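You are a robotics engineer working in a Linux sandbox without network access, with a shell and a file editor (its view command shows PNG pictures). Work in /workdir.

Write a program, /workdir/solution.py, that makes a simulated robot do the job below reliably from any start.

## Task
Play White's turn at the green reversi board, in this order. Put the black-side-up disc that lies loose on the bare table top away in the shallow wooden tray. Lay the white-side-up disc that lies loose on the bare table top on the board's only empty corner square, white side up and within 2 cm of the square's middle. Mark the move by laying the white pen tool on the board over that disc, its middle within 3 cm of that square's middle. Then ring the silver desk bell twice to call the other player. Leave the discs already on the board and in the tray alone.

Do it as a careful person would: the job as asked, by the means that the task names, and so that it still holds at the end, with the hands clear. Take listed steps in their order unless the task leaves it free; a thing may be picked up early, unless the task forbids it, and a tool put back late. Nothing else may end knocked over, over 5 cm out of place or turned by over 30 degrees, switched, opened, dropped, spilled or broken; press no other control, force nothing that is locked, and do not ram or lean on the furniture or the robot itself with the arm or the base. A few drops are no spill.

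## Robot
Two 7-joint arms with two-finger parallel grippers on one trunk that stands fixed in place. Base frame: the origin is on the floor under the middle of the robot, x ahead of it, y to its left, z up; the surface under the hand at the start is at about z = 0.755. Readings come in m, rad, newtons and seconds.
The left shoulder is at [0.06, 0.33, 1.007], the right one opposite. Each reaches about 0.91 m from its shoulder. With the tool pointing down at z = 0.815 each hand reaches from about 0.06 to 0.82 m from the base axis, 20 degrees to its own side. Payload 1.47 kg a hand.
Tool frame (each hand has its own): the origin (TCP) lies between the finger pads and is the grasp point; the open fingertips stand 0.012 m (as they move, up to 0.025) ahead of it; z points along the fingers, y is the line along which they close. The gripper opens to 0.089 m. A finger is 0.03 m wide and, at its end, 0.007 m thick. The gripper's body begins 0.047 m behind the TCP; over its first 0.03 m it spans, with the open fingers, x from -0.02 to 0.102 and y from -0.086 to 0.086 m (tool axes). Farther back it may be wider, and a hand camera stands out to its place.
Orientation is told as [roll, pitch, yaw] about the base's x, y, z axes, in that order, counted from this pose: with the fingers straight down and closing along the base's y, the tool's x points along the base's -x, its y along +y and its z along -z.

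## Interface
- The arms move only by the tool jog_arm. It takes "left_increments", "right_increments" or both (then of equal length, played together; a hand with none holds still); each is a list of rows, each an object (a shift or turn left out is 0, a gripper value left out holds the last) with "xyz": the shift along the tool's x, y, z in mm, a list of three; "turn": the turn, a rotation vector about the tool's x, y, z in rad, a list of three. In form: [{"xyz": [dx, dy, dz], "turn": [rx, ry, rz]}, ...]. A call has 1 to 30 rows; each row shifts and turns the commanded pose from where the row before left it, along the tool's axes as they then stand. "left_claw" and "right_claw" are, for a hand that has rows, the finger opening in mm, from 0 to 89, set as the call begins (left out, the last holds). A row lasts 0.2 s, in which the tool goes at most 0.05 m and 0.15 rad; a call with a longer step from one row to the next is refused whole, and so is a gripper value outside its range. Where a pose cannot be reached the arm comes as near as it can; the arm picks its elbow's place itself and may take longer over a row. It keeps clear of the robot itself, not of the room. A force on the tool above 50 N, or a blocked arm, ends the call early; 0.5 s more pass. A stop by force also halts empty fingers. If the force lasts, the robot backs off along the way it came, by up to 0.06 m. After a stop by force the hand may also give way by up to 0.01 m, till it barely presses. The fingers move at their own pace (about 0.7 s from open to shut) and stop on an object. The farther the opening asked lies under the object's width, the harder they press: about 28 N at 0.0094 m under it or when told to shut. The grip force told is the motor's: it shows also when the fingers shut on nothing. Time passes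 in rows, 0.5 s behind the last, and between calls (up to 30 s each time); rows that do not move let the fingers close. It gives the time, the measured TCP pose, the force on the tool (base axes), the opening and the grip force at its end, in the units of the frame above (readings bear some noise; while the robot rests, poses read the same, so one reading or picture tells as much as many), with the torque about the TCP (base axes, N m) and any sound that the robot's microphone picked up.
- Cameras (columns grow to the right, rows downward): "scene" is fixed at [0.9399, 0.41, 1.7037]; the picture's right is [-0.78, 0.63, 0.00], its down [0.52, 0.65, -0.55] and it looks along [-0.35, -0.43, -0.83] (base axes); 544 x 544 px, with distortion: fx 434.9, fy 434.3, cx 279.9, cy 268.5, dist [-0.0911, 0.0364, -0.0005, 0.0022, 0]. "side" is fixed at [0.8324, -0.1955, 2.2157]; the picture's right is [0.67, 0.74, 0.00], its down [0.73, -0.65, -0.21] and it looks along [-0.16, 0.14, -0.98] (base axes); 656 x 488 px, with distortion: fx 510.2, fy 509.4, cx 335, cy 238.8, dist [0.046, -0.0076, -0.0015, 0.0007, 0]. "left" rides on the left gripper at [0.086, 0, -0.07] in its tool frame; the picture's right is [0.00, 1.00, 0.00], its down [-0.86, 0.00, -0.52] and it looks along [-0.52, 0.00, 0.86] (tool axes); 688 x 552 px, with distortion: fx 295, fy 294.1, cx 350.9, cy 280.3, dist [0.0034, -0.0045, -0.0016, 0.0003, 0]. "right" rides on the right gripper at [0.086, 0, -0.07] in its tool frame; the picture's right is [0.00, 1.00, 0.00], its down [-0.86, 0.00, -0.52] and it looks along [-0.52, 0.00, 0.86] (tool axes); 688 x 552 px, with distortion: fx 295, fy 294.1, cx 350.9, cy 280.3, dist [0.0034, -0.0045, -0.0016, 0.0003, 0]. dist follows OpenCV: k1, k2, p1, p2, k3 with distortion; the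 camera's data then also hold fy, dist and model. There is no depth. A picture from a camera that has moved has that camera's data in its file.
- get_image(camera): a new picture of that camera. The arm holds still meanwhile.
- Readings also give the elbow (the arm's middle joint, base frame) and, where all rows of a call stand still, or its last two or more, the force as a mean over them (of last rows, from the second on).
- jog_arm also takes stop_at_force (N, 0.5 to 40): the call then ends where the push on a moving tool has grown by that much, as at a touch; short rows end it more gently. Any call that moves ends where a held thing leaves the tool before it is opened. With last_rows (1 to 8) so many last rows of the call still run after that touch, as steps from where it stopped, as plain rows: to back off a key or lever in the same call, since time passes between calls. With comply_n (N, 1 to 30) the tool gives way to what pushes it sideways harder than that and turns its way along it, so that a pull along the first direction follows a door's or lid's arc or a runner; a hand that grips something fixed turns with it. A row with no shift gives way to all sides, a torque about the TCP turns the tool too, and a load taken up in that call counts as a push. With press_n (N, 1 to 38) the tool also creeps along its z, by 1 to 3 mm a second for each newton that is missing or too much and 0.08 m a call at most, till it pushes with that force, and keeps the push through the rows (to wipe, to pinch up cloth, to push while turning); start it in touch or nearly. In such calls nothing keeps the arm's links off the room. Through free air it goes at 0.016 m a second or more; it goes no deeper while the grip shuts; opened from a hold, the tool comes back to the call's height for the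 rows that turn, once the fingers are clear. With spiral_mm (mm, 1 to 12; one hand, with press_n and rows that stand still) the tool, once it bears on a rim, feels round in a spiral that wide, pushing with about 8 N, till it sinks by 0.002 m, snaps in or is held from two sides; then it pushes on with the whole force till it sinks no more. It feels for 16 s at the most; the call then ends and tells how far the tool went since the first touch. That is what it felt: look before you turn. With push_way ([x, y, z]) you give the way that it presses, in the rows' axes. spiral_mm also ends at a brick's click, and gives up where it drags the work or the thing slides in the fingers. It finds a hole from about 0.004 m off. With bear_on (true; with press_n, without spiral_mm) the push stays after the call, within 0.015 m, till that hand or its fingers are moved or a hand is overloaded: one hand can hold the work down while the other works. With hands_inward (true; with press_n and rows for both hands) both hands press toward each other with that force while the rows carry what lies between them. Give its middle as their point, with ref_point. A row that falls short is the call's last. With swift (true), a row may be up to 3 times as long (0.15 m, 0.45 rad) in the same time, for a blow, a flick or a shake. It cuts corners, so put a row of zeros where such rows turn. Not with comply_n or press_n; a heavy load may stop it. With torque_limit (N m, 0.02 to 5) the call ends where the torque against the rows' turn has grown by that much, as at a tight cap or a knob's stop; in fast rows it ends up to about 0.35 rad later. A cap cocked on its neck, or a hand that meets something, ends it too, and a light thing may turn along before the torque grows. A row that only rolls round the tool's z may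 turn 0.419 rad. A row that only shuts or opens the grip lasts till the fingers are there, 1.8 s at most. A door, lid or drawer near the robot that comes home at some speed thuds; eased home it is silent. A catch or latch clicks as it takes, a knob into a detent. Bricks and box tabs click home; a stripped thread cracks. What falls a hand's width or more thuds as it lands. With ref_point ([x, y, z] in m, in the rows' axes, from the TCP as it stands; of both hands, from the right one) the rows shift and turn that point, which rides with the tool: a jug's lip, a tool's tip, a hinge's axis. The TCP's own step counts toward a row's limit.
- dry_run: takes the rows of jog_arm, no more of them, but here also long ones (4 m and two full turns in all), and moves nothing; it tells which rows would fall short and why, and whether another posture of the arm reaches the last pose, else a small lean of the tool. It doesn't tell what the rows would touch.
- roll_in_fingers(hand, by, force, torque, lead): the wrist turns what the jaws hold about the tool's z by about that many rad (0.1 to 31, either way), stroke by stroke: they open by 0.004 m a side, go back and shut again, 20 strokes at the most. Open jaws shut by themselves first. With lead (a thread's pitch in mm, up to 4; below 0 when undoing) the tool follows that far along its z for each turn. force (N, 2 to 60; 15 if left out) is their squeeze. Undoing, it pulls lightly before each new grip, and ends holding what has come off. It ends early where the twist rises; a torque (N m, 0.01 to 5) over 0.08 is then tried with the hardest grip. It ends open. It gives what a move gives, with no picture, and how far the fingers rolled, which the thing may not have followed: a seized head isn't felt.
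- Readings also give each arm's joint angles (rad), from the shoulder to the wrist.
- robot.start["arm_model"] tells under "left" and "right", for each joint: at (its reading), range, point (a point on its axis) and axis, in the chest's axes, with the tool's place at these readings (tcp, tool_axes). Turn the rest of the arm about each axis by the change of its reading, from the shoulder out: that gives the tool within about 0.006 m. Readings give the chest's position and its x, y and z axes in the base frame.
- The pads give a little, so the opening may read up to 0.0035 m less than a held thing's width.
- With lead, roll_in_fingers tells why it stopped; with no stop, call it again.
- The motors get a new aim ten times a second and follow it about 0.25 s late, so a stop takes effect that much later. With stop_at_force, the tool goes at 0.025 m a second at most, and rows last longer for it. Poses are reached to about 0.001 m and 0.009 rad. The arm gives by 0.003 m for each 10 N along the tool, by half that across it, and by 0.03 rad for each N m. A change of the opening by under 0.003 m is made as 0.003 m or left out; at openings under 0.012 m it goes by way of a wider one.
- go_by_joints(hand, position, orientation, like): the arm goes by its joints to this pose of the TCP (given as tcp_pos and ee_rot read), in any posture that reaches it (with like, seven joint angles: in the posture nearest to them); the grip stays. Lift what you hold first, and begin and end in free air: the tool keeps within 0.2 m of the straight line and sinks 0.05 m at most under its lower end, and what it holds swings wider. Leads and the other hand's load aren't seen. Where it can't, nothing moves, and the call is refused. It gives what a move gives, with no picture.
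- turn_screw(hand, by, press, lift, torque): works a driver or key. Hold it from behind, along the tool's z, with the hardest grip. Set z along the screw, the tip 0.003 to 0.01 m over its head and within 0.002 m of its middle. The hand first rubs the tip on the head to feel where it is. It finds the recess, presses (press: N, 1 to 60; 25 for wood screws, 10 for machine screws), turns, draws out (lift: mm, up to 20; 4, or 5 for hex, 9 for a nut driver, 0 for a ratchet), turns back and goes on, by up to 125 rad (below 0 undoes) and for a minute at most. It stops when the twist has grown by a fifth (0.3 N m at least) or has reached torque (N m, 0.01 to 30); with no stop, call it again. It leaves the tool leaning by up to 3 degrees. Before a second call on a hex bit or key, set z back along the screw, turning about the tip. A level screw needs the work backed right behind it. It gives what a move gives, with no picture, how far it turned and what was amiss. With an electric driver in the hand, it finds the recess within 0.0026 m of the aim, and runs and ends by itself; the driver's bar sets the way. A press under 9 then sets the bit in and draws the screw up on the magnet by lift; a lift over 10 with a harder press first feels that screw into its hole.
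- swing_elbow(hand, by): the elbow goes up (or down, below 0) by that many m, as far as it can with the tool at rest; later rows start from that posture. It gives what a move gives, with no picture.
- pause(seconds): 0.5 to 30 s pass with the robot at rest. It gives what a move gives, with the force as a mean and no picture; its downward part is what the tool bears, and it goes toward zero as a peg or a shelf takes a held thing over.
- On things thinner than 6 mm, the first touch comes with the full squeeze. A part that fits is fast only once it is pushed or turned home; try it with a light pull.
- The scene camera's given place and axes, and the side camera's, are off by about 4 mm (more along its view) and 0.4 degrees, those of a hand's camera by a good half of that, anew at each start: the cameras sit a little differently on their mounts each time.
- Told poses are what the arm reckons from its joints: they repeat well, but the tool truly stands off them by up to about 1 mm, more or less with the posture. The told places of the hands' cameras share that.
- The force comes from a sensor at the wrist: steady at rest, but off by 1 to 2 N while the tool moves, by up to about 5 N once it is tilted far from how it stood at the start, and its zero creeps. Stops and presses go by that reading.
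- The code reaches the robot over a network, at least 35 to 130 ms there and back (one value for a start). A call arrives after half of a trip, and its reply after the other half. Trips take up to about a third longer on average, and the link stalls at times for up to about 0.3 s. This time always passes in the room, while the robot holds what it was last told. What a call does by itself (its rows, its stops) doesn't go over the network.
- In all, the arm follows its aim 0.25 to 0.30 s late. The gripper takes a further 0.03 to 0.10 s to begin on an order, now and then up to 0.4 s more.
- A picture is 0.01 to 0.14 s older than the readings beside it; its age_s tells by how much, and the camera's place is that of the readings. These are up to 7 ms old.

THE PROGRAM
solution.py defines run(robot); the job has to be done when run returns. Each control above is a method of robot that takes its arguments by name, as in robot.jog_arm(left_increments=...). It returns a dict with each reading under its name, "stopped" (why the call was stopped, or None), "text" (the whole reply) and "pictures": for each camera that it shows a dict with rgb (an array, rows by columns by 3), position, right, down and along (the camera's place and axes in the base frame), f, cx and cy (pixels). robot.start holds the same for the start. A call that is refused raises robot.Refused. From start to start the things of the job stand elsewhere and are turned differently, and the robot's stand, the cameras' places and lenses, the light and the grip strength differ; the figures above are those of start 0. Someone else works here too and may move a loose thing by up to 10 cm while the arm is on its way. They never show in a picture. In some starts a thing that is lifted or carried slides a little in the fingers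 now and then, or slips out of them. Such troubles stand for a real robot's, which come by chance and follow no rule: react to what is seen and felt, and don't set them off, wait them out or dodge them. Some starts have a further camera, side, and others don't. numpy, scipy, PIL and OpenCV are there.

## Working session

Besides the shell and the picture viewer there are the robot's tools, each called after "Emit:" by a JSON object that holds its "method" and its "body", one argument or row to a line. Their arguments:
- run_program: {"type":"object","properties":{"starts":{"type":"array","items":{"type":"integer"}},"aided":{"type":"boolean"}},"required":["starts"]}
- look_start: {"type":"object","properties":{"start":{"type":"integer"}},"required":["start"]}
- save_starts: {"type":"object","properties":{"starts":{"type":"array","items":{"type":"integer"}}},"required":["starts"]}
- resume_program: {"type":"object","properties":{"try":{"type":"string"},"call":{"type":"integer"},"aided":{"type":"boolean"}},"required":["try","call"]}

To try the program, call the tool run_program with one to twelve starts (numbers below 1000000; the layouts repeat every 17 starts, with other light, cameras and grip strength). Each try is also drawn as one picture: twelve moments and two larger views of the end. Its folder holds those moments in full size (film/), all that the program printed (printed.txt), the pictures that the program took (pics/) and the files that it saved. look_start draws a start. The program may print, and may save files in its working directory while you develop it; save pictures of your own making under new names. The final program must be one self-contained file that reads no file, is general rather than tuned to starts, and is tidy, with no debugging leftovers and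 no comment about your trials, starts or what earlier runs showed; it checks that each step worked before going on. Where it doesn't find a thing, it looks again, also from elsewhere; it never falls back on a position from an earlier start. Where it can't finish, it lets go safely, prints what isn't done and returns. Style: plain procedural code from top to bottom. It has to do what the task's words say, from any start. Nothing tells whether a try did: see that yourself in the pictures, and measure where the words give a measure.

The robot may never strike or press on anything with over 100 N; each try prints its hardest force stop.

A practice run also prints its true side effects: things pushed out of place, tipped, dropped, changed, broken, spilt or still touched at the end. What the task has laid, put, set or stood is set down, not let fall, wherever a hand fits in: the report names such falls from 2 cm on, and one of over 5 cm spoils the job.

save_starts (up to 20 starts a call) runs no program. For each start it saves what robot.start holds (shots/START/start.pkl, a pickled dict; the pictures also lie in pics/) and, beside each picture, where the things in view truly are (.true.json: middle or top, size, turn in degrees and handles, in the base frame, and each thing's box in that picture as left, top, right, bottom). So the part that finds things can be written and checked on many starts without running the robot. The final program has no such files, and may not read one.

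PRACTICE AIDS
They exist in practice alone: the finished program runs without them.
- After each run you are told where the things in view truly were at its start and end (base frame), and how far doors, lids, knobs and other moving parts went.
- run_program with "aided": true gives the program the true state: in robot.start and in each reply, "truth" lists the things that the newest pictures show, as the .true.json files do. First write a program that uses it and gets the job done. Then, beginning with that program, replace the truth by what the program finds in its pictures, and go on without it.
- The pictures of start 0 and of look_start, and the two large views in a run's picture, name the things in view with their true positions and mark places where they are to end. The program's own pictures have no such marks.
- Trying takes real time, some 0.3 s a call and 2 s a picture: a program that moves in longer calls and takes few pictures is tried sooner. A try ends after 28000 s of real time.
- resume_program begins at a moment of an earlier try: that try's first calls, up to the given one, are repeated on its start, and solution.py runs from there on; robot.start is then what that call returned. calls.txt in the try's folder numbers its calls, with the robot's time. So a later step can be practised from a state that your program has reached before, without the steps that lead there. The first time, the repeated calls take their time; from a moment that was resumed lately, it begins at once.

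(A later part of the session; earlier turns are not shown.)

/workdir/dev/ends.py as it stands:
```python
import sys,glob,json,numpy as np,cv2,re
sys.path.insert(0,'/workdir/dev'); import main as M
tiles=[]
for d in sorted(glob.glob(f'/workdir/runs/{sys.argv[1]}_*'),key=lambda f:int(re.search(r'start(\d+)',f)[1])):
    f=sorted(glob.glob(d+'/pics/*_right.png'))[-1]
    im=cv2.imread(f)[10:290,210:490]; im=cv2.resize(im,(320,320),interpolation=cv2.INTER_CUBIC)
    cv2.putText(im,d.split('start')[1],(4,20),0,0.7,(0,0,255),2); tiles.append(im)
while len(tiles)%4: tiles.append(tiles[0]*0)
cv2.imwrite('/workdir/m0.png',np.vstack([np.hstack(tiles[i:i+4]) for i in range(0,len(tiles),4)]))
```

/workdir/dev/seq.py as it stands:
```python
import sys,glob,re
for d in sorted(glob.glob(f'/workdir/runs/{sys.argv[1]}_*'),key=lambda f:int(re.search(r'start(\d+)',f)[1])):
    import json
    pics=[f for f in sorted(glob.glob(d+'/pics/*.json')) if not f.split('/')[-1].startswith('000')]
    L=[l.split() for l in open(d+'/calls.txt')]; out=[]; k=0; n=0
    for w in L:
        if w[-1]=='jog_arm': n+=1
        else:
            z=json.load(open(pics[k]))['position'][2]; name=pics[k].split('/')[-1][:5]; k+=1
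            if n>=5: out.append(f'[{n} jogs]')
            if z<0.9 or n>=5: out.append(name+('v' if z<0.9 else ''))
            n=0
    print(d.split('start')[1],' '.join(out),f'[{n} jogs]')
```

Emit:
{"method": "run_program", "body": {
  "starts": [1049,1050,1051,1052,1053,1054,1055,1056,1057,1058,1059,1060]
}}

```text
start 1049: the program ran to its end; ended at 177 s after 117 calls; force stops 0; side effects: none; picture: runs/046_start1049/film.png
truly, at the start (base frame, m): reversi disc middle [0.41, 0.133, 0.728], turned 93.0 degrees; disc tray top [0.545, 0.15, 0.729], turned -90.0 degrees; reversi disc middle [0.392, -0.026, 0.728], turned 124.0 degrees; board square a eight top [0.603, -0.103, 0.778], turned -90.0 degrees; pen tool middle [0.286, -0.061, 0.73], turned -90.0 degrees; reversi board middle [0.75, -0.25, 0.769], turned -90.0 degrees; bell plunger middle [0.74, 0.12, 0.783], slid to -0.0 (shut 0.0, open 0.005); reversi disc middle [0.529, 0.15, 0.733], turned -40.0 degrees; reversi disc middle [0.563, 0.2, 0.733], turned -90.0 degrees; disc tray middle [0.545, 0.15, 0.733], turned -90.0 degrees; reversi disc middle [0.562, 0.1, 0.733], turned 10.0 degrees; reversi disc middle [0.602, -0.189, 0.781], turned 78.0 degrees; reversi disc middle [0.601, -0.228, 0.781], turned -171.0 degrees; reversi disc middle [0.604, -0.271, 0.781], turned -60.0 degrees; reversi disc middle [0.643, -0.187, 0.781], turned -70.0 degrees; reversi disc middle [0.601, -0.313, 0.781], turned -23.0 degrees
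truly, at the end (base frame, m): reversi disc middle [0.567, 0.149, 0.733], turned 93.0 degrees; disc tray top [0.545, 0.15, 0.729], turned -90.0 degrees; reversi disc middle [0.61, -0.104, 0.781], turned 124.0 degrees; board square a eight top [0.603, -0.103, 0.778], turned -90.0 degrees; pen tool middle [0.599, -0.098, 0.79], turned 0.0 degrees; reversi board middle [0.75, -0.25, 0.769], turned -90.0 degrees; bell plunger middle [0.741, 0.12, 0.783], slid to -0.0 (shut 0.0, open 0.005); hand gel cap middle [0.508, -0.63, 0.805], turned -70.0 degrees; hand gel bottle middle [0.508, -0.63, 0.764], turned -70.0 degrees; tablet middle [0.608, -0.657, 0.801], turned -118.0 degrees; reversi disc middle [0.605, -0.399, 0.781], turned 88.0 degrees; reversi disc middle [0.603, -0.354, 0.781], turned 51.0 degrees; tablet stand middle [0.608, -0.657, 0.775], turned -118.0 degrees; reversi disc middle [0.646, -0.4, 0.781], turned -77.0 degrees; reversi disc middle [0.601, -0.313, 0.781], turned -23.0 degrees; reversi disc middle [0.645, -0.357, 0.781], turned 14.0 degrees
truly, parts that move: bell plunger slides from 0 (shut) to 5 (open) mm: -0 at the start, -0 to 4.7 on the way, -0 at the end; zero key slides from 0 (shut) to 2 (open) mm: -0 at the start, -0 to -0 on the way, -0 at the end; count key slides from 0 (shut) to 3 (open) mm: -0 at the start, -0 to -0 on the way, -0 at the end
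White's turn is played.

start 1050: the program ran to its end; ended at 183 s after 127 calls; force stops 0; side effects: none; picture: runs/046_start1050/film.png
truly, at the start (base frame, m): reversi disc middle [0.412, 0.117, 0.728], turned 152.0 degrees; disc tray top [0.595, 0.15, 0.729], turned -90.0 degrees; reversi disc middle [0.496, 0.047, 0.728], turned 53.0 degrees; board square a eight top [0.653, -0.103, 0.778], turned -90.0 degrees; pen tool middle [0.384, -0.057, 0.73], turned -90.0 degrees; reversi board middle [0.8, -0.25, 0.769], turned -90.0 degrees; bell plunger middle [0.79, 0.12, 0.783], slid to -0.0 (shut 0.0, open 0.005); reversi disc middle [0.652, -0.189, 0.781], turned 78.0 degrees; reversi disc middle [0.651, -0.228, 0.781], turned -171.0 degrees; reversi disc middle [0.654, -0.271, 0.781], turned -60.0 degrees; reversi disc middle [0.693, -0.187, 0.781], turned -70.0 degrees; reversi disc middle [0.695, -0.143, 0.781], turned 179.0 degrees; reversi disc middle [0.651, -0.313, 0.781], turned -23.0 degrees; reversi disc middle [0.694, -0.23, 0.781], turned 41.0 degrees; reversi disc middle [0.695, -0.269, 0.781], turned 115.0 degrees; reversi disc middle [0.653, -0.354, 0.781], turned 51.0 degrees
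truly, at the end (base frame, m): reversi disc middle [0.618, 0.15, 0.733], turned 152.0 degrees; disc tray top [0.595, 0.15, 0.729], turned -90.0 degrees; reversi disc middle [0.657, -0.101, 0.781], turned 53.0 degrees; board square a eight top [0.653, -0.103, 0.778], turned -90.0 degrees; pen tool middle [0.647, -0.098, 0.79], turned 0.0 degrees; reversi board middle [0.8, -0.25, 0.769], turned -90.0 degrees; bell plunger middle [0.791, 0.119, 0.783], slid to -0.0 (shut 0.0, open 0.005); hand gel cap middle [0.558, -0.63, 0.805], turned -70.0 degrees; hand gel bottle middle [0.558, -0.63, 0.764], turned -70.0 degrees; tablet middle [0.658, -0.657, 0.801], turned -118.0 degrees; reversi disc middle [0.655, -0.399, 0.781], turned 88.0 degrees; reversi disc middle [0.653, -0.354, 0.781], turned 51.0 degrees; tablet stand middle [0.658, -0.657, 0.775], turned -118.0 degrees; reversi disc middle [0.651, -0.313, 0.781], turned -23.0 degrees; reversi disc middle [0.696, -0.4, 0.781], turned -77.0 degrees; black clock key middle [0.402, -0.896, 0.779], slid to -0.0 (shut 0.0, open 0.004)
truly, parts that move: bell plunger slides from 0 (shut) to 5 (open) mm: -0 at the start, -0 to 4.7 on the way, -0 at the end; black clock key slides from 0 (shut) to 4 (open) mm: -0 at the start, -0 to -0 on the way, -0 at the end; zero key slides from 0 (shut) to 2 (open) mm: -0 at the start, -0 to -0 on the way, -0 at the end; count key slides from 0 (shut) to 3 (open) mm: -0 at the start, -0 to -0 on the way, -0 at the end
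White's turn is played.

start 1051: the program ran to its end; ended at 189 s after 124 calls; force stops 0; side effects: none; picture: runs/046_start1051/film.png
truly, at the start (base frame, m): reversi disc middle [0.435, 0.081, 0.728], turned 73.0 degrees; disc tray top [0.595, 0.1, 0.729], turned -90.0 degrees; reversi disc middle [0.449, -0.041, 0.728], turned 92.0 degrees; board square a eight top [0.653, -0.153, 0.778], turned -90.0 degrees; pen tool middle [0.402, -0.115, 0.73], turned -90.0 degrees; reversi board middle [0.8, -0.3, 0.769], turned -90.0 degrees; bell plunger middle [0.79, 0.07, 0.783], slid to -0.0 (shut 0.0, open 0.005); reversi disc middle [0.652, -0.239, 0.781], turned 78.0 degrees; reversi disc middle [0.651, -0.278, 0.781], turned -171.0 degrees; reversi disc middle [0.654, -0.32, 0.781], turned -60.0 degrees; reversi disc middle [0.693, -0.236, 0.781], turned -70.0 degrees; reversi disc middle [0.695, -0.193, 0.781], turned 179.0 degrees; reversi disc middle [0.694, -0.28, 0.781], turned 41.0 degrees; reversi disc middle [0.651, -0.363, 0.781], turned -23.0 degrees; reversi disc middle [0.695, -0.319, 0.781], turned 115.0 degrees; reversi disc middle [0.737, -0.236, 0.781], turned 142.0 degrees
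truly, at the end (base frame, m): reversi disc middle [0.618, 0.098, 0.733], turned 73.0 degrees; disc tray top [0.595, 0.1, 0.729], turned -90.0 degrees; reversi disc middle [0.659, -0.153, 0.781], turned 92.0 degrees; board square a eight top [0.653, -0.153, 0.778], turned -90.0 degrees; pen tool middle [0.65, -0.148, 0.79], turned 0.0 degrees; reversi board middle [0.8, -0.3, 0.769], turned -90.0 degrees; bell plunger middle [0.793, 0.069, 0.783], slid to -0.0 (shut 0.0, open 0.005); hand gel cap middle [0.558, -0.68, 0.805], turned -70.0 degrees; hand gel bottle middle [0.558, -0.68, 0.764], turned -70.0 degrees; reversi disc middle [0.655, -0.449, 0.781], turned 88.0 degrees; reversi disc middle [0.654, -0.404, 0.781], turned 51.0 degrees; reversi disc middle [0.651, -0.363, 0.781], turned -23.0 degrees; tablet middle [0.658, -0.706, 0.801], turned -118.0 degrees; reversi disc middle [0.696, -0.449, 0.781], turned -77.0 degrees; reversi disc middle [0.654, -0.32, 0.781], turned -60.0 degrees; reversi disc middle [0.695, -0.407, 0.781], turned 14.0 degrees
truly, parts that move: bell plunger slides from 0 (shut) to 5 (open) mm: -0 at the start, -0 to 4.6 on the way, -0 at the end; zero key slides from 0 (shut) to 2 (open) mm: -0 at the start, -0 to -0 on the way, -0 at the end; count key slides from 0 (shut) to 3 (open) mm: -0 at the start, -0 to -0 on the way, -0 at the end
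White's turn is played.

start 1052: the program ran to its end; ended at 172 s after 113 calls; force stops 0; side effects: none; picture: runs/046_start1052/film.png
truly, at the start (base frame, m): reversi disc middle [0.313, 0.09, 0.728], turned -119.0 degrees; disc tray top [0.545, 0.15, 0.729], turned -90.0 degrees; reversi disc middle [0.41, 0.001, 0.728], turned 117.0 degrees; board square a eight top [0.603, -0.103, 0.778], turned -90.0 degrees; pen tool middle [0.294, -0.071, 0.73], turned -90.0 degrees; reversi board middle [0.75, -0.25, 0.769], turned -90.0 degrees; bell plunger middle [0.74, 0.12, 0.783], slid to -0.0 (shut 0.0, open 0.005); reversi disc middle [0.602, -0.189, 0.781], turned 78.0 degrees; reversi disc middle [0.601, -0.228, 0.781], turned -171.0 degrees; reversi disc middle [0.529, 0.15, 0.733], turned -40.0 degrees; reversi disc middle [0.645, -0.143, 0.781], turned 179.0 degrees; reversi disc middle [0.643, -0.186, 0.781], turned -70.0 degrees; reversi disc middle [0.563, 0.2, 0.733], turned -90.0 degrees; reversi disc middle [0.604, -0.27, 0.781], turned -60.0 degrees; disc tray middle [0.545, 0.15, 0.733], turned -90.0 degrees; reversi disc middle [0.644, -0.23, 0.781], turned 41.0 degrees
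truly, at the end (base frame, m): reversi disc middle [0.566, 0.15, 0.733], turned -119.0 degrees; disc tray top [0.545, 0.15, 0.729], turned -90.0 degrees; reversi disc middle [0.61, -0.103, 0.781], turned 116.0 degrees; board square a eight top [0.603, -0.103, 0.778], turned -90.0 degrees; pen tool middle [0.6, -0.098, 0.79], turned 0.0 degrees; reversi board middle [0.75, -0.25, 0.769], turned -90.0 degrees; bell plunger middle [0.741, 0.12, 0.783], slid to -0.0 (shut 0.0, open 0.005); hand gel cap middle [0.508, -0.63, 0.805], turned -70.0 degrees; hand gel bottle middle [0.508, -0.63, 0.764], turned -70.0 degrees; tablet middle [0.608, -0.656, 0.801], turned -118.0 degrees; reversi disc middle [0.605, -0.399, 0.781], turned 88.0 degrees; reversi disc middle [0.604, -0.354, 0.781], turned 51.0 degrees; tablet stand middle [0.609, -0.657, 0.775], turned -118.0 degrees; reversi disc middle [0.646, -0.399, 0.781], turned -77.0 degrees; reversi disc middle [0.601, -0.313, 0.781], turned -23.0 degrees; reversi disc middle [0.645, -0.357, 0.781], turned 14.0 degrees
truly, parts that move: bell plunger slides from 0 (shut) to 5 (open) mm: -0 at the start, -0 to 5 on the way, -0 at the end; zero key slides from 0 (shut) to 2 (open) mm: -0 at the start, -0 to -0 on the way, -0 at the end; count key slides from 0 (shut) to 3 (open) mm: -0 at the start, -0 to -0 on the way, -0 at the end
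White's turn is played.

start 1053: the program ran to its end; ended at 180 s after 127 calls; force stops 0; side effects: none; picture: runs/046_start1053/film.png
truly, at the start (base frame, m): reversi disc middle [0.358, 0.152, 0.728], turned -86.0 degrees; disc tray top [0.545, 0.2, 0.729], turned -90.0 degrees; reversi disc middle [0.387, 0.042, 0.728], turned 84.0 degrees; board square a eight top [0.603, -0.053, 0.778], turned -90.0 degrees; pen tool middle [0.34, 0.0, 0.73], turned -90.0 degrees; reversi board middle [0.75, -0.2, 0.769], turned -90.0 degrees; bell plunger middle [0.74, 0.17, 0.783], slid to -0.0 (shut 0.0, open 0.005); reversi disc middle [0.602, -0.139, 0.781], turned 78.0 degrees; reversi disc middle [0.601, -0.178, 0.781], turned -171.0 degrees; reversi disc middle [0.604, -0.221, 0.781], turned -60.0 degrees; reversi disc middle [0.529, 0.2, 0.733], turned -40.0 degrees; reversi disc middle [0.563, 0.25, 0.733], turned -90.0 degrees; reversi disc middle [0.643, -0.137, 0.781], turned -70.0 degrees; reversi disc middle [0.645, -0.093, 0.781], turned 179.0 degrees; reversi disc middle [0.644, -0.18, 0.781], turned 41.0 degrees; disc tray middle [0.545, 0.2, 0.733], turned -90.0 degrees
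truly, at the end (base frame, m): reversi disc middle [0.567, 0.199, 0.733], turned -86.0 degrees; disc tray top [0.545, 0.2, 0.729], turned -90.0 degrees; reversi disc middle [0.608, -0.052, 0.781], turned 83.0 degrees; board square a eight top [0.603, -0.053, 0.778], turned -90.0 degrees; pen tool middle [0.597, -0.049, 0.79], turned 0.0 degrees; reversi board middle [0.75, -0.2, 0.769], turned -90.0 degrees; bell plunger middle [0.74, 0.17, 0.783], slid to -0.0 (shut 0.0, open 0.005); hand gel cap middle [0.508, -0.58, 0.805], turned -70.0 degrees; hand gel bottle middle [0.508, -0.58, 0.764], turned -70.0 degrees; tablet middle [0.608, -0.607, 0.801], turned -118.0 degrees; tablet stand middle [0.608, -0.607, 0.775], turned -118.0 degrees; reversi disc middle [0.605, -0.349, 0.781], turned 88.0 degrees; black clock key middle [0.352, -0.846, 0.779], slid to -0.0 (shut 0.0, open 0.004); reversi disc middle [0.603, -0.304, 0.781], turned 51.0 degrees; reversi disc middle [0.646, -0.35, 0.781], turned -77.0 degrees; reversi disc middle [0.601, -0.263, 0.781], turned -23.0 degrees
truly, parts that move: bell plunger slides from 0 (shut) to 5 (open) mm: -0 at the start, -0 to 4.9 on the way, -0 at the end; black clock key slides from 0 (shut) to 4 (open) mm: -0 at the start, -0 to -0 on the way, -0 at the end; zero key slides from 0 (shut) to 2 (open) mm: -0 at the start, -0 to -0 on the way, -0 at the end; count key slides from 0 (shut) to 3 (open) mm: -0 at the start, -0 to -0 on the way, -0 at the end
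White's turn is played.

start 1054: the program ran to its end; ended at 165 s after 115 calls; force stops 0; side effects: none; picture: runs/046_start1054/film.png
truly, at the start (base frame, m): reversi disc middle [0.369, 0.165, 0.728], turned 121.0 degrees; disc tray top [0.545, 0.2, 0.729], turned -90.0 degrees; reversi disc middle [0.416, 0.051, 0.728], turned 37.0 degrees; board square a eight top [0.603, -0.053, 0.778], turned -90.0 degrees; pen tool middle [0.353, -0.011, 0.73], turned -90.0 degrees; reversi board middle [0.75, -0.2, 0.769], turned -90.0 degrees; bell plunger middle [0.74, 0.17, 0.783], slid to -0.0 (shut 0.0, open 0.005); reversi disc middle [0.602, -0.139, 0.781], turned 78.0 degrees; reversi disc middle [0.601, -0.178, 0.781], turned -171.0 degrees; reversi disc middle [0.563, 0.25, 0.733], turned -90.0 degrees; reversi disc middle [0.645, -0.093, 0.781], turned 179.0 degrees; reversi disc middle [0.643, -0.137, 0.781], turned -70.0 degrees; reversi disc middle [0.604, -0.221, 0.781], turned -60.0 degrees; reversi disc middle [0.529, 0.2, 0.733], turned -40.0 degrees; disc tray middle [0.545, 0.2, 0.733], turned -90.0 degrees; reversi disc middle [0.644, -0.18, 0.781], turned 41.0 degrees
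truly, at the end (base frame, m): reversi disc middle [0.567, 0.2, 0.733], turned 121.0 degrees; disc tray top [0.545, 0.2, 0.729], turned -90.0 degrees; reversi disc middle [0.608, -0.052, 0.781], turned 38.0 degrees; board square a eight top [0.603, -0.053, 0.778], turned -90.0 degrees; pen tool middle [0.597, -0.049, 0.79], turned 0.0 degrees; reversi board middle [0.75, -0.2, 0.769], turned -90.0 degrees; bell plunger middle [0.74, 0.17, 0.783], slid to -0.0 (shut 0.0, open 0.005); hand gel cap middle [0.508, -0.58, 0.805], turned -70.0 degrees; hand gel bottle middle [0.508, -0.58, 0.764], turned -70.0 degrees; tablet middle [0.608, -0.607, 0.801], turned -118.0 degrees; tablet stand middle [0.608, -0.607, 0.775], turned -118.0 degrees; reversi disc middle [0.605, -0.349, 0.781], turned 88.0 degrees; black clock key middle [0.352, -0.846, 0.779], slid to -0.0 (shut 0.0, open 0.004); reversi disc middle [0.603, -0.304, 0.781], turned 51.0 degrees; reversi disc middle [0.646, -0.35, 0.781], turned -77.0 degrees; reversi disc middle [0.601, -0.263, 0.781], turned -23.0 degrees
truly, parts that move: bell plunger slides from 0 (shut) to 5 (open) mm: -0 at the start, -0 to 4.7 on the way, -0 at the end; black clock key slides from 0 (shut) to 4 (open) mm: -0 at the start, -0 to -0 on the way, -0 at the end; zero key slides from 0 (shut) to 2 (open) mm: -0 at the start, -0 to -0 on the way, -0 at the end; count key slides from 0 (shut) to 3 (open) mm: -0 at the start, -0 to -0 on the way, -0 at the end
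White's turn is played.

start 1055: the program ran to its end; ended at 166 s after 115 calls; force stops 0; side effects: none; picture: runs/046_start1055/film.png
truly, at the start (base frame, m): reversi disc middle [0.371, 0.164, 0.728], turned 162.0 degrees; disc tray top [0.545, 0.2, 0.729], turned -90.0 degrees; reversi disc middle [0.395, 0.056, 0.728], turned 80.0 degrees; board square a eight top [0.603, -0.053, 0.778], turned -90.0 degrees; pen tool middle [0.333, -0.013, 0.73], turned -90.0 degrees; reversi board middle [0.75, -0.2, 0.769], turned -90.0 degrees; bell plunger middle [0.74, 0.17, 0.783], slid to -0.0 (shut 0.0, open 0.005); reversi disc middle [0.602, -0.139, 0.781], turned 78.0 degrees; reversi disc middle [0.601, -0.178, 0.781], turned -171.0 degrees; reversi disc middle [0.645, -0.093, 0.781], turned 179.0 degrees; reversi disc middle [0.643, -0.136, 0.781], turned -70.0 degrees; reversi disc middle [0.604, -0.22, 0.781], turned -60.0 degrees; reversi disc middle [0.644, -0.18, 0.781], turned 41.0 degrees; reversi disc middle [0.601, -0.263, 0.781], turned -23.0 degrees; reversi disc middle [0.645, -0.219, 0.781], turned 115.0 degrees; reversi disc middle [0.687, -0.136, 0.781], turned 142.0 degrees
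truly, at the end (base frame, m): reversi disc middle [0.566, 0.2, 0.733], turned 160.0 degrees; disc tray top [0.545, 0.2, 0.729], turned -90.0 degrees; reversi disc middle [0.609, -0.053, 0.781], turned 80.0 degrees; board square a eight top [0.603, -0.053, 0.778], turned -90.0 degrees; pen tool middle [0.599, -0.049, 0.79], turned 0.0 degrees; reversi board middle [0.75, -0.2, 0.769], turned -90.0 degrees; bell plunger middle [0.74, 0.17, 0.783], slid to -0.0 (shut 0.0, open 0.005); hand gel cap middle [0.508, -0.58, 0.805], turned -70.0 degrees; hand gel bottle middle [0.508, -0.58, 0.764], turned -70.0 degrees; tablet middle [0.608, -0.606, 0.801], turned -118.0 degrees; tablet stand middle [0.609, -0.607, 0.775], turned -118.0 degrees; reversi disc middle [0.605, -0.349, 0.781], turned 88.0 degrees; black clock key middle [0.352, -0.846, 0.779], slid to -0.0 (shut 0.0, open 0.004); reversi disc middle [0.604, -0.304, 0.781], turned 51.0 degrees; reversi disc middle [0.646, -0.349, 0.781], turned -77.0 degrees; reversi disc middle [0.601, -0.263, 0.781], turned -23.0 degrees
truly, parts that move: bell plunger slides from 0 (shut) to 5 (open) mm: -0 at the start, -0 to 4.9 on the way, -0 at the end; black clock key slides from 0 (shut) to 4 (open) mm: -0 at the start, -0 to -0 on the way, -0 at the end; zero key slides from 0 (shut) to 2 (open) mm: -0 at the start, -0 to -0 on the way, -0 at the end; count key slides from 0 (shut) to 3 (open) mm: -0 at the start, -0 to -0 on the way, -0 at the end
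White's turn is played.

start 1056: the program ran to its end; ended at 180 s after 129 calls; force stops 0; side effects: none; picture: runs/046_start1056/film.png
truly, at the start (base frame, m): reversi disc middle [0.349, 0.104, 0.728], turned -145.0 degrees; disc tray top [0.545, 0.2, 0.729], turned -90.0 degrees; reversi disc middle [0.39, 0.05, 0.728], turned -90.0 degrees; board square a eight top [0.603, -0.053, 0.778], turned -90.0 degrees; pen tool middle [0.315, -0.026, 0.73], turned -90.0 degrees; reversi board middle [0.75, -0.2, 0.769], turned -90.0 degrees; bell plunger middle [0.74, 0.17, 0.783], slid to -0.0 (shut 0.0, open 0.005); reversi disc middle [0.602, -0.139, 0.781], turned 78.0 degrees; reversi disc middle [0.601, -0.178, 0.781], turned -171.0 degrees; reversi disc middle [0.645, -0.093, 0.781], turned 179.0 degrees; reversi disc middle [0.643, -0.137, 0.781], turned -70.0 degrees; reversi disc middle [0.604, -0.221, 0.781], turned -60.0 degrees; reversi disc middle [0.644, -0.18, 0.781], turned 41.0 degrees; reversi disc middle [0.601, -0.263, 0.781], turned -23.0 degrees; reversi disc middle [0.645, -0.219, 0.781], turned 115.0 degrees; reversi disc middle [0.687, -0.136, 0.781], turned 142.0 degrees
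truly, at the end (base frame, m): reversi disc middle [0.567, 0.199, 0.733], turned -145.0 degrees; disc tray top [0.545, 0.2, 0.729], turned -90.0 degrees; reversi disc middle [0.609, -0.055, 0.781], turned -90.0 degrees; board square a eight top [0.603, -0.053, 0.778], turned -90.0 degrees; pen tool middle [0.599, -0.048, 0.79], turned 0.0 degrees; reversi board middle [0.75, -0.2, 0.769], turned -90.0 degrees; bell plunger middle [0.74, 0.17, 0.783], slid to -0.0 (shut 0.0, open 0.005); hand gel cap middle [0.508, -0.58, 0.805], turned -70.0 degrees; hand gel bottle middle [0.508, -0.58, 0.764], turned -70.0 degrees; tablet middle [0.608, -0.607, 0.801], turned -118.0 degrees; tablet stand middle [0.608, -0.607, 0.775], turned -118.0 degrees; reversi disc middle [0.605, -0.349, 0.781], turned 88.0 degrees; black clock key middle [0.352, -0.846, 0.779], slid to -0.0 (shut 0.0, open 0.004); reversi disc middle [0.603, -0.304, 0.781], turned 51.0 degrees; reversi disc middle [0.646, -0.35, 0.781], turned -77.0 degrees; reversi disc middle [0.601, -0.263, 0.781], turned -23.0 degrees
truly, parts that move: bell plunger slides from 0 (shut) to 5 (open) mm: -0 at the start, -0 to 4.9 on the way, -0 at the end; zero key slides from 0 (shut) to 2 (open) mm: -0 at the start, -0 to -0 on the way, -0 at the end; count key slides from 0 (shut) to 3 (open) mm: -0 at the start, -0 to -0 on the way, -0 at the end; black clock key slides from 0 (shut) to 4 (open) mm: -0 at the start, -0 to -0 on the way, -0 at the end
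White's turn is played.

start 1057: the program ran to its end; ended at 190 s after 140 calls; force stops 0; side effects: none; picture: runs/046_start1057/film.png
truly, at the start (base frame, m): reversi disc middle [0.312, 0.094, 0.728], turned 158.0 degrees; disc tray top [0.545, 0.15, 0.729], turned -90.0 degrees; reversi disc middle [0.39, 0.0, 0.728], turned -90.0 degrees; board square a eight top [0.603, -0.103, 0.778], turned -90.0 degrees; pen tool middle [0.294, -0.071, 0.73], turned -90.0 degrees; reversi board middle [0.75, -0.25, 0.769], turned -90.0 degrees; bell plunger middle [0.74, 0.12, 0.783], slid to -0.0 (shut 0.0, open 0.005); reversi disc middle [0.602, -0.189, 0.781], turned 78.0 degrees; reversi disc middle [0.601, -0.228, 0.781], turned -171.0 degrees; reversi disc middle [0.604, -0.271, 0.781], turned -60.0 degrees; reversi disc middle [0.643, -0.187, 0.781], turned -70.0 degrees; reversi disc middle [0.601, -0.313, 0.781], turned -23.0 degrees; reversi disc middle [0.645, -0.143, 0.781], turned 179.0 degrees; reversi disc middle [0.644, -0.23, 0.781], turned 41.0 degrees; reversi disc middle [0.529, 0.15, 0.733], turned -40.0 degrees; reversi disc middle [0.645, -0.269, 0.781], turned 115.0 degrees
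truly, at the end (base frame, m): reversi disc middle [0.568, 0.15, 0.733], turned 158.0 degrees; disc tray top [0.545, 0.15, 0.729], turned -90.0 degrees; reversi disc middle [0.609, -0.104, 0.781], turned -16.0 degrees; board square a eight top [0.603, -0.103, 0.778], turned -90.0 degrees; pen tool middle [0.598, -0.099, 0.79], turned 0.0 degrees; reversi board middle [0.75, -0.25, 0.769], turned -90.0 degrees; bell plunger middle [0.74, 0.12, 0.783], slid to -0.0 (shut 0.0, open 0.005); hand gel cap middle [0.508, -0.63, 0.805], turned -70.0 degrees; hand gel bottle middle [0.508, -0.63, 0.764], turned -70.0 degrees; tablet middle [0.608, -0.657, 0.801], turned -118.0 degrees; reversi disc middle [0.605, -0.399, 0.781], turned 88.0 degrees; reversi disc middle [0.603, -0.354, 0.781], turned 51.0 degrees; tablet stand middle [0.608, -0.657, 0.775], turned -118.0 degrees; reversi disc middle [0.646, -0.4, 0.781], turned -77.0 degrees; reversi disc middle [0.601, -0.313, 0.781], turned -23.0 degrees; reversi disc middle [0.645, -0.357, 0.781], turned 14.0 degrees
truly, parts that move: bell plunger slides from 0 (shut) to 5 (open) mm: -0 at the start, -0 to 4.8 on the way, -0 at the end; zero key slides from 0 (shut) to 2 (open) mm: -0 at the start, -0 to -0 on the way, -0 at the end; count key slides from 0 (shut) to 3 (open) mm: -0 at the start, -0 to -0 on the way, -0 at the end
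White's turn is played.

start 1058: the program ran to its end; ended at 179 s after 129 calls; force stops 0; side effects: none; picture: runs/046_start1058/film.png
truly, at the start (base frame, m): reversi disc middle [0.371, 0.109, 0.728], turned -50.0 degrees; disc tray top [0.595, 0.15, 0.729], turned -90.0 degrees; reversi disc middle [0.464, 0.026, 0.728], turned 43.0 degrees; board square a eight top [0.653, -0.103, 0.778], turned -90.0 degrees; pen tool middle [0.344, -0.071, 0.73], turned -90.0 degrees; reversi board middle [0.8, -0.25, 0.769], turned -90.0 degrees; bell plunger middle [0.79, 0.12, 0.783], slid to -0.0 (shut 0.0, open 0.005); reversi disc middle [0.652, -0.189, 0.781], turned 78.0 degrees; reversi disc middle [0.651, -0.228, 0.781], turned -171.0 degrees; reversi disc middle [0.579, 0.15, 0.733], turned -40.0 degrees; reversi disc middle [0.654, -0.271, 0.781], turned -60.0 degrees; disc tray middle [0.595, 0.15, 0.733], turned -90.0 degrees; reversi disc middle [0.695, -0.143, 0.781], turned 179.0 degrees; reversi disc middle [0.613, 0.2, 0.733], turned -90.0 degrees; reversi disc middle [0.693, -0.187, 0.781], turned -70.0 degrees; reversi disc middle [0.612, 0.1, 0.733], turned 10.0 degrees
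truly, at the end (base frame, m): reversi disc middle [0.616, 0.15, 0.733], turned -51.0 degrees; disc tray top [0.595, 0.15, 0.729], turned -90.0 degrees; reversi disc middle [0.66, -0.105, 0.781], turned 43.0 degrees; board square a eight top [0.653, -0.103, 0.778], turned -90.0 degrees; pen tool middle [0.651, -0.098, 0.79], turned 0.0 degrees; reversi board middle [0.8, -0.25, 0.769], turned -90.0 degrees; bell plunger middle [0.791, 0.12, 0.783], slid to -0.0 (shut 0.0, open 0.005); hand gel cap middle [0.558, -0.63, 0.805], turned -70.0 degrees; hand gel bottle middle [0.558, -0.63, 0.764], turned -70.0 degrees; tablet middle [0.658, -0.657, 0.801], turned -118.0 degrees; reversi disc middle [0.655, -0.399, 0.781], turned 88.0 degrees; reversi disc middle [0.653, -0.354, 0.781], turned 51.0 degrees; tablet stand middle [0.658, -0.657, 0.775], turned -118.0 degrees; reversi disc middle [0.651, -0.313, 0.781], turned -23.0 degrees; reversi disc middle [0.696, -0.4, 0.781], turned -77.0 degrees; black clock key middle [0.402, -0.896, 0.779], slid to -0.0 (shut 0.0, open 0.004)
truly, parts that move: bell plunger slides from 0 (shut) to 5 (open) mm: -0 at the start, -0 to 4.8 on the way, -0 at the end; black clock key slides from 0 (shut) to 4 (open) mm: -0 at the start, -0 to -0 on the way, -0 at the end; zero key slides from 0 (shut) to 2 (open) mm: -0 at the start, -0 to -0 on the way, -0 at the end; count key slides from 0 (shut) to 3 (open) mm: -0 at the start, -0 to -0 on the way, -0 at the end
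White's turn is played.

start 1059: the program ran to its end; ended at 184 s after 121 calls; force stops 0; side effects: none; picture: runs/046_start1059/film.png
truly, at the start (base frame, m): reversi disc middle [0.448, 0.172, 0.728], turned -108.0 degrees; disc tray top [0.595, 0.2, 0.729], turned -90.0 degrees; reversi disc middle [0.443, 0.027, 0.728], turned -19.0 degrees; board square a eight top [0.653, -0.053, 0.778], turned -90.0 degrees; pen tool middle [0.372, -0.011, 0.73], turned -90.0 degrees; reversi board middle [0.8, -0.2, 0.769], turned -90.0 degrees; bell plunger middle [0.79, 0.17, 0.783], slid to -0.0 (shut 0.0, open 0.005); reversi disc middle [0.613, 0.25, 0.733], turned -90.0 degrees; reversi disc middle [0.579, 0.2, 0.733], turned -40.0 degrees; disc tray middle [0.595, 0.2, 0.733], turned -90.0 degrees; reversi disc middle [0.652, -0.139, 0.781], turned 78.0 degrees; reversi disc middle [0.651, -0.178, 0.781], turned -171.0 degrees; reversi disc middle [0.612, 0.15, 0.733], turned 10.0 degrees; reversi disc middle [0.695, -0.093, 0.781], turned 179.0 degrees; reversi disc middle [0.654, -0.221, 0.781], turned -60.0 degrees; reversi disc middle [0.693, -0.137, 0.781], turned -70.0 degrees
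truly, at the end (base frame, m): reversi disc middle [0.618, 0.199, 0.733], turned -111.0 degrees; disc tray top [0.595, 0.2, 0.729], turned -90.0 degrees; reversi disc middle [0.659, -0.053, 0.781], turned -20.0 degrees; board square a eight top [0.653, -0.053, 0.778], turned -90.0 degrees; pen tool middle [0.65, -0.049, 0.79], turned 0.0 degrees; reversi board middle [0.8, -0.2, 0.769], turned -90.0 degrees; bell plunger middle [0.791, 0.169, 0.783], slid to -0.0 (shut 0.0, open 0.005); hand gel cap middle [0.558, -0.58, 0.805], turned -70.0 degrees; hand gel bottle middle [0.558, -0.58, 0.764], turned -70.0 degrees; tablet middle [0.658, -0.607, 0.801], turned -118.0 degrees; black clock key middle [0.402, -0.846, 0.779], slid to -0.0 (shut 0.0, open 0.004); tablet stand middle [0.658, -0.607, 0.775], turned -118.0 degrees; reversi disc middle [0.655, -0.349, 0.781], turned 88.0 degrees; clock pause key middle [0.411, -0.887, 0.778], slid to -0.0 (shut 0.0, open 0.002); reversi disc middle [0.653, -0.304, 0.781], turned 51.0 degrees; reversi disc middle [0.696, -0.35, 0.781], turned -77.0 degrees
truly, parts that move: bell plunger slides from 0 (shut) to 5 (open) mm: -0 at the start, -0 to 4.9 on the way, -0 at the end; black clock key slides from 0 (shut) to 4 (open) mm: -0 at the start, -0 to -0 on the way, -0 at the end; clock pause key slides from 0 (shut) to 2 (open) mm: -0 at the start, -0 to -0 on the way, -0 at the end; zero key slides from 0 (shut) to 2 (open) mm: -0 at the start, -0 to -0 on the way, -0 at the end; count key slides from 0 (shut) to 3 (open) mm: -0 at the start, -0 to -0 on the way, -0 at the end
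White's turn is played.

start 1060: the program ran to its end; ended at 194 s after 131 calls; force stops 0; side effects: none; picture: runs/046_start1060/film.png
truly, at the start (base frame, m): reversi disc middle [0.377, 0.124, 0.728], turned 132.0 degrees; disc tray top [0.595, 0.15, 0.729], turned -90.0 degrees; reversi disc middle [0.44, 0.0, 0.728], turned -90.0 degrees; board square a eight top [0.653, -0.103, 0.778], turned -90.0 degrees; pen tool middle [0.323, -0.063, 0.73], turned -90.0 degrees; reversi board middle [0.8, -0.25, 0.769], turned -90.0 degrees; bell plunger middle [0.79, 0.12, 0.783], slid to -0.0 (shut 0.0, open 0.005); reversi disc middle [0.652, -0.189, 0.781], turned 78.0 degrees; reversi disc middle [0.695, -0.143, 0.781], turned 179.0 degrees; reversi disc middle [0.693, -0.187, 0.781], turned -70.0 degrees; reversi disc middle [0.651, -0.228, 0.781], turned -171.0 degrees; reversi disc middle [0.694, -0.23, 0.781], turned 41.0 degrees; reversi disc middle [0.654, -0.271, 0.781], turned -60.0 degrees; reversi disc middle [0.737, -0.186, 0.781], turned 142.0 degrees; reversi disc middle [0.695, -0.269, 0.781], turned 115.0 degrees; reversi disc middle [0.741, -0.228, 0.781], turned -144.0 degrees
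truly, at the end (base frame, m): reversi disc middle [0.618, 0.149, 0.733], turned 132.0 degrees; disc tray top [0.595, 0.15, 0.729], turned -90.0 degrees; reversi disc middle [0.659, -0.103, 0.781], turned -90.0 degrees; board square a eight top [0.653, -0.103, 0.778], turned -90.0 degrees; pen tool middle [0.649, -0.101, 0.79], turned 0.0 degrees; reversi board middle [0.8, -0.25, 0.769], turned -90.0 degrees; bell plunger middle [0.791, 0.119, 0.783], slid to -0.0 (shut 0.0, open 0.005); hand gel cap middle [0.558, -0.63, 0.805], turned -70.0 degrees; hand gel bottle middle [0.558, -0.63, 0.764], turned -70.0 degrees; tablet middle [0.658, -0.657, 0.801], turned -118.0 degrees; reversi disc middle [0.655, -0.399, 0.781], turned 88.0 degrees; reversi disc middle [0.653, -0.354, 0.781], turned 51.0 degrees; tablet stand middle [0.658, -0.657, 0.775], turned -118.0 degrees; reversi disc middle [0.651, -0.313, 0.781], turned -23.0 degrees; reversi disc middle [0.696, -0.4, 0.781], turned -77.0 degrees; black clock key middle [0.402, -0.896, 0.779], slid to -0.0 (shut 0.0, open 0.004)
truly, parts that move: bell plunger slides from 0 (shut) to 5 (open) mm: -0 at the start, -0 to 4.8 on the way, -0 at the end; black clock key slides from 0 (shut) to 4 (open) mm: -0 at the start, -0 to -0 on the way, -0 at the end; zero key slides from 0 (shut) to 2 (open) mm: -0 at the start, -0 to -0 on the way, -0 at the end; count key slides from 0 (shut) to 3 (open) mm: -0 at the start, -0 to -0 on the way, -0 at the end
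White's turn is played.
```

```bash
cd /workdir && python dev/ends.py 046; python dev/seq.py 046; md5sum solution.py runs/046_start1060/solution.py; awk 'length>120' solution.py; python - <<'E'
import cv2
im=cv2.imread('/workdir/m0.png'); cv2.imwrite('/workdir/m0.png',cv2.resize(im,None,fx=0.75,fy=0.75,interpolation=cv2.INTER_AREA))
E
```

```text
1049 045_lv 047_lv [8 jogs] 058_l 084_rv 086_rv [8 jogs] 097_r 108_rv 111_rv [9 jogs] 122_r [9 jogs]
1050 049_lv 052_lv [8 jogs] 063_l 093_rv 096_rv [8 jogs] 107_r 119_rv 121_rv [9 jogs] 133_r [9 jogs]
1051 050_lv 053_lv [8 jogs] 064_l 092_rv 094_rv [8 jogs] 105_r 117_rv 119_rv [9 jogs] 131_r [9 jogs]
1052 041_lv 044_lv [8 jogs] 055_l 079_rv 081_rv [8 jogs] 092_r 104_rv 106_rv [9 jogs] 118_r [9 jogs]
1053 045_lv 048_lv [8 jogs] 059_l 091_rv 094_rv [8 jogs] 105_r 118_rv 120_rv [9 jogs] 132_r [9 jogs]
1054 040_lv 043_lv [8 jogs] 054_l 080_rv 082_rv [8 jogs] 093_r 105_rv 107_rv [9 jogs] 119_r [9 jogs]
1055 041_lv 043_lv [8 jogs] 054_l 080_rv 082_rv [8 jogs] 093_r 105_rv 107_rv [9 jogs] 119_r [9 jogs]
1056 050_lv 052_lv [8 jogs] 063_l 095_rv 098_rv [8 jogs] 109_r 121_rv 123_rv [9 jogs] 135_r [9 jogs]
1057 049_lv 052_lv [8 jogs] 063_l 091_rv 094_rv [6 jogs] 102_r 109_rv 111_rv [8 jogs] 122_r 133_rv 136_rv [9 jogs] 147_r [9 jogs]
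1058 049_lv 052_lv [8 jogs] 063_l 095_rv 097_rv [8 jogs] 108_r 120_rv 122_rv [9 jogs] 134_r [9 jogs]
1059 041_lv 044_lv [8 jogs] 055_l 088_rv 090_rv [8 jogs] 101_r 113_rv 115_rv [9 jogs] 127_r [9 jogs]
1060 053_lv 056_lv [8 jogs] 067_l 099_rv 101_rv [8 jogs] 112_r 124_rv 126_rv [9 jogs] 138_r [9 jogs]
ccafa0b3af501c6605022e20e0b091ab  solution.py
ccafa0b3af501c6605022e20e0b091ab  runs/046_start1060/solution.py
```

View /workdir/m0.png

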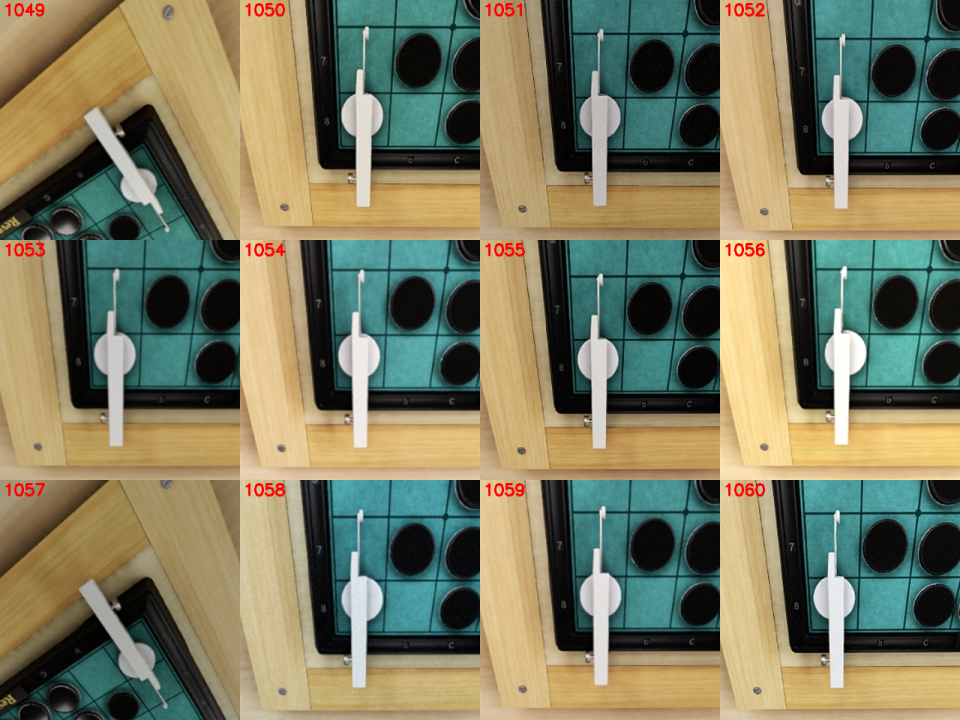

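```bash
cd /workdir && python - <<'E'
import cv2,numpy as np
ims=[cv2.resize(cv2.imread(f'runs/046_start1057/pics/{f}_right.png'),(344,276),interpolation=cv2.INTER_AREA) for f in ('094','102','122')]
cv2.imwrite('m1.png',np.hstack(ims))
E
md5sum solution.py
```

```text
ccafa0b3af501c6605022e20e0b091ab  solution.py
```

View /workdir/m1.png

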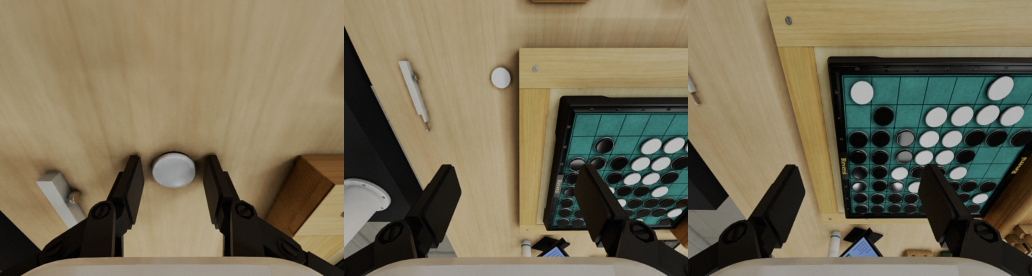

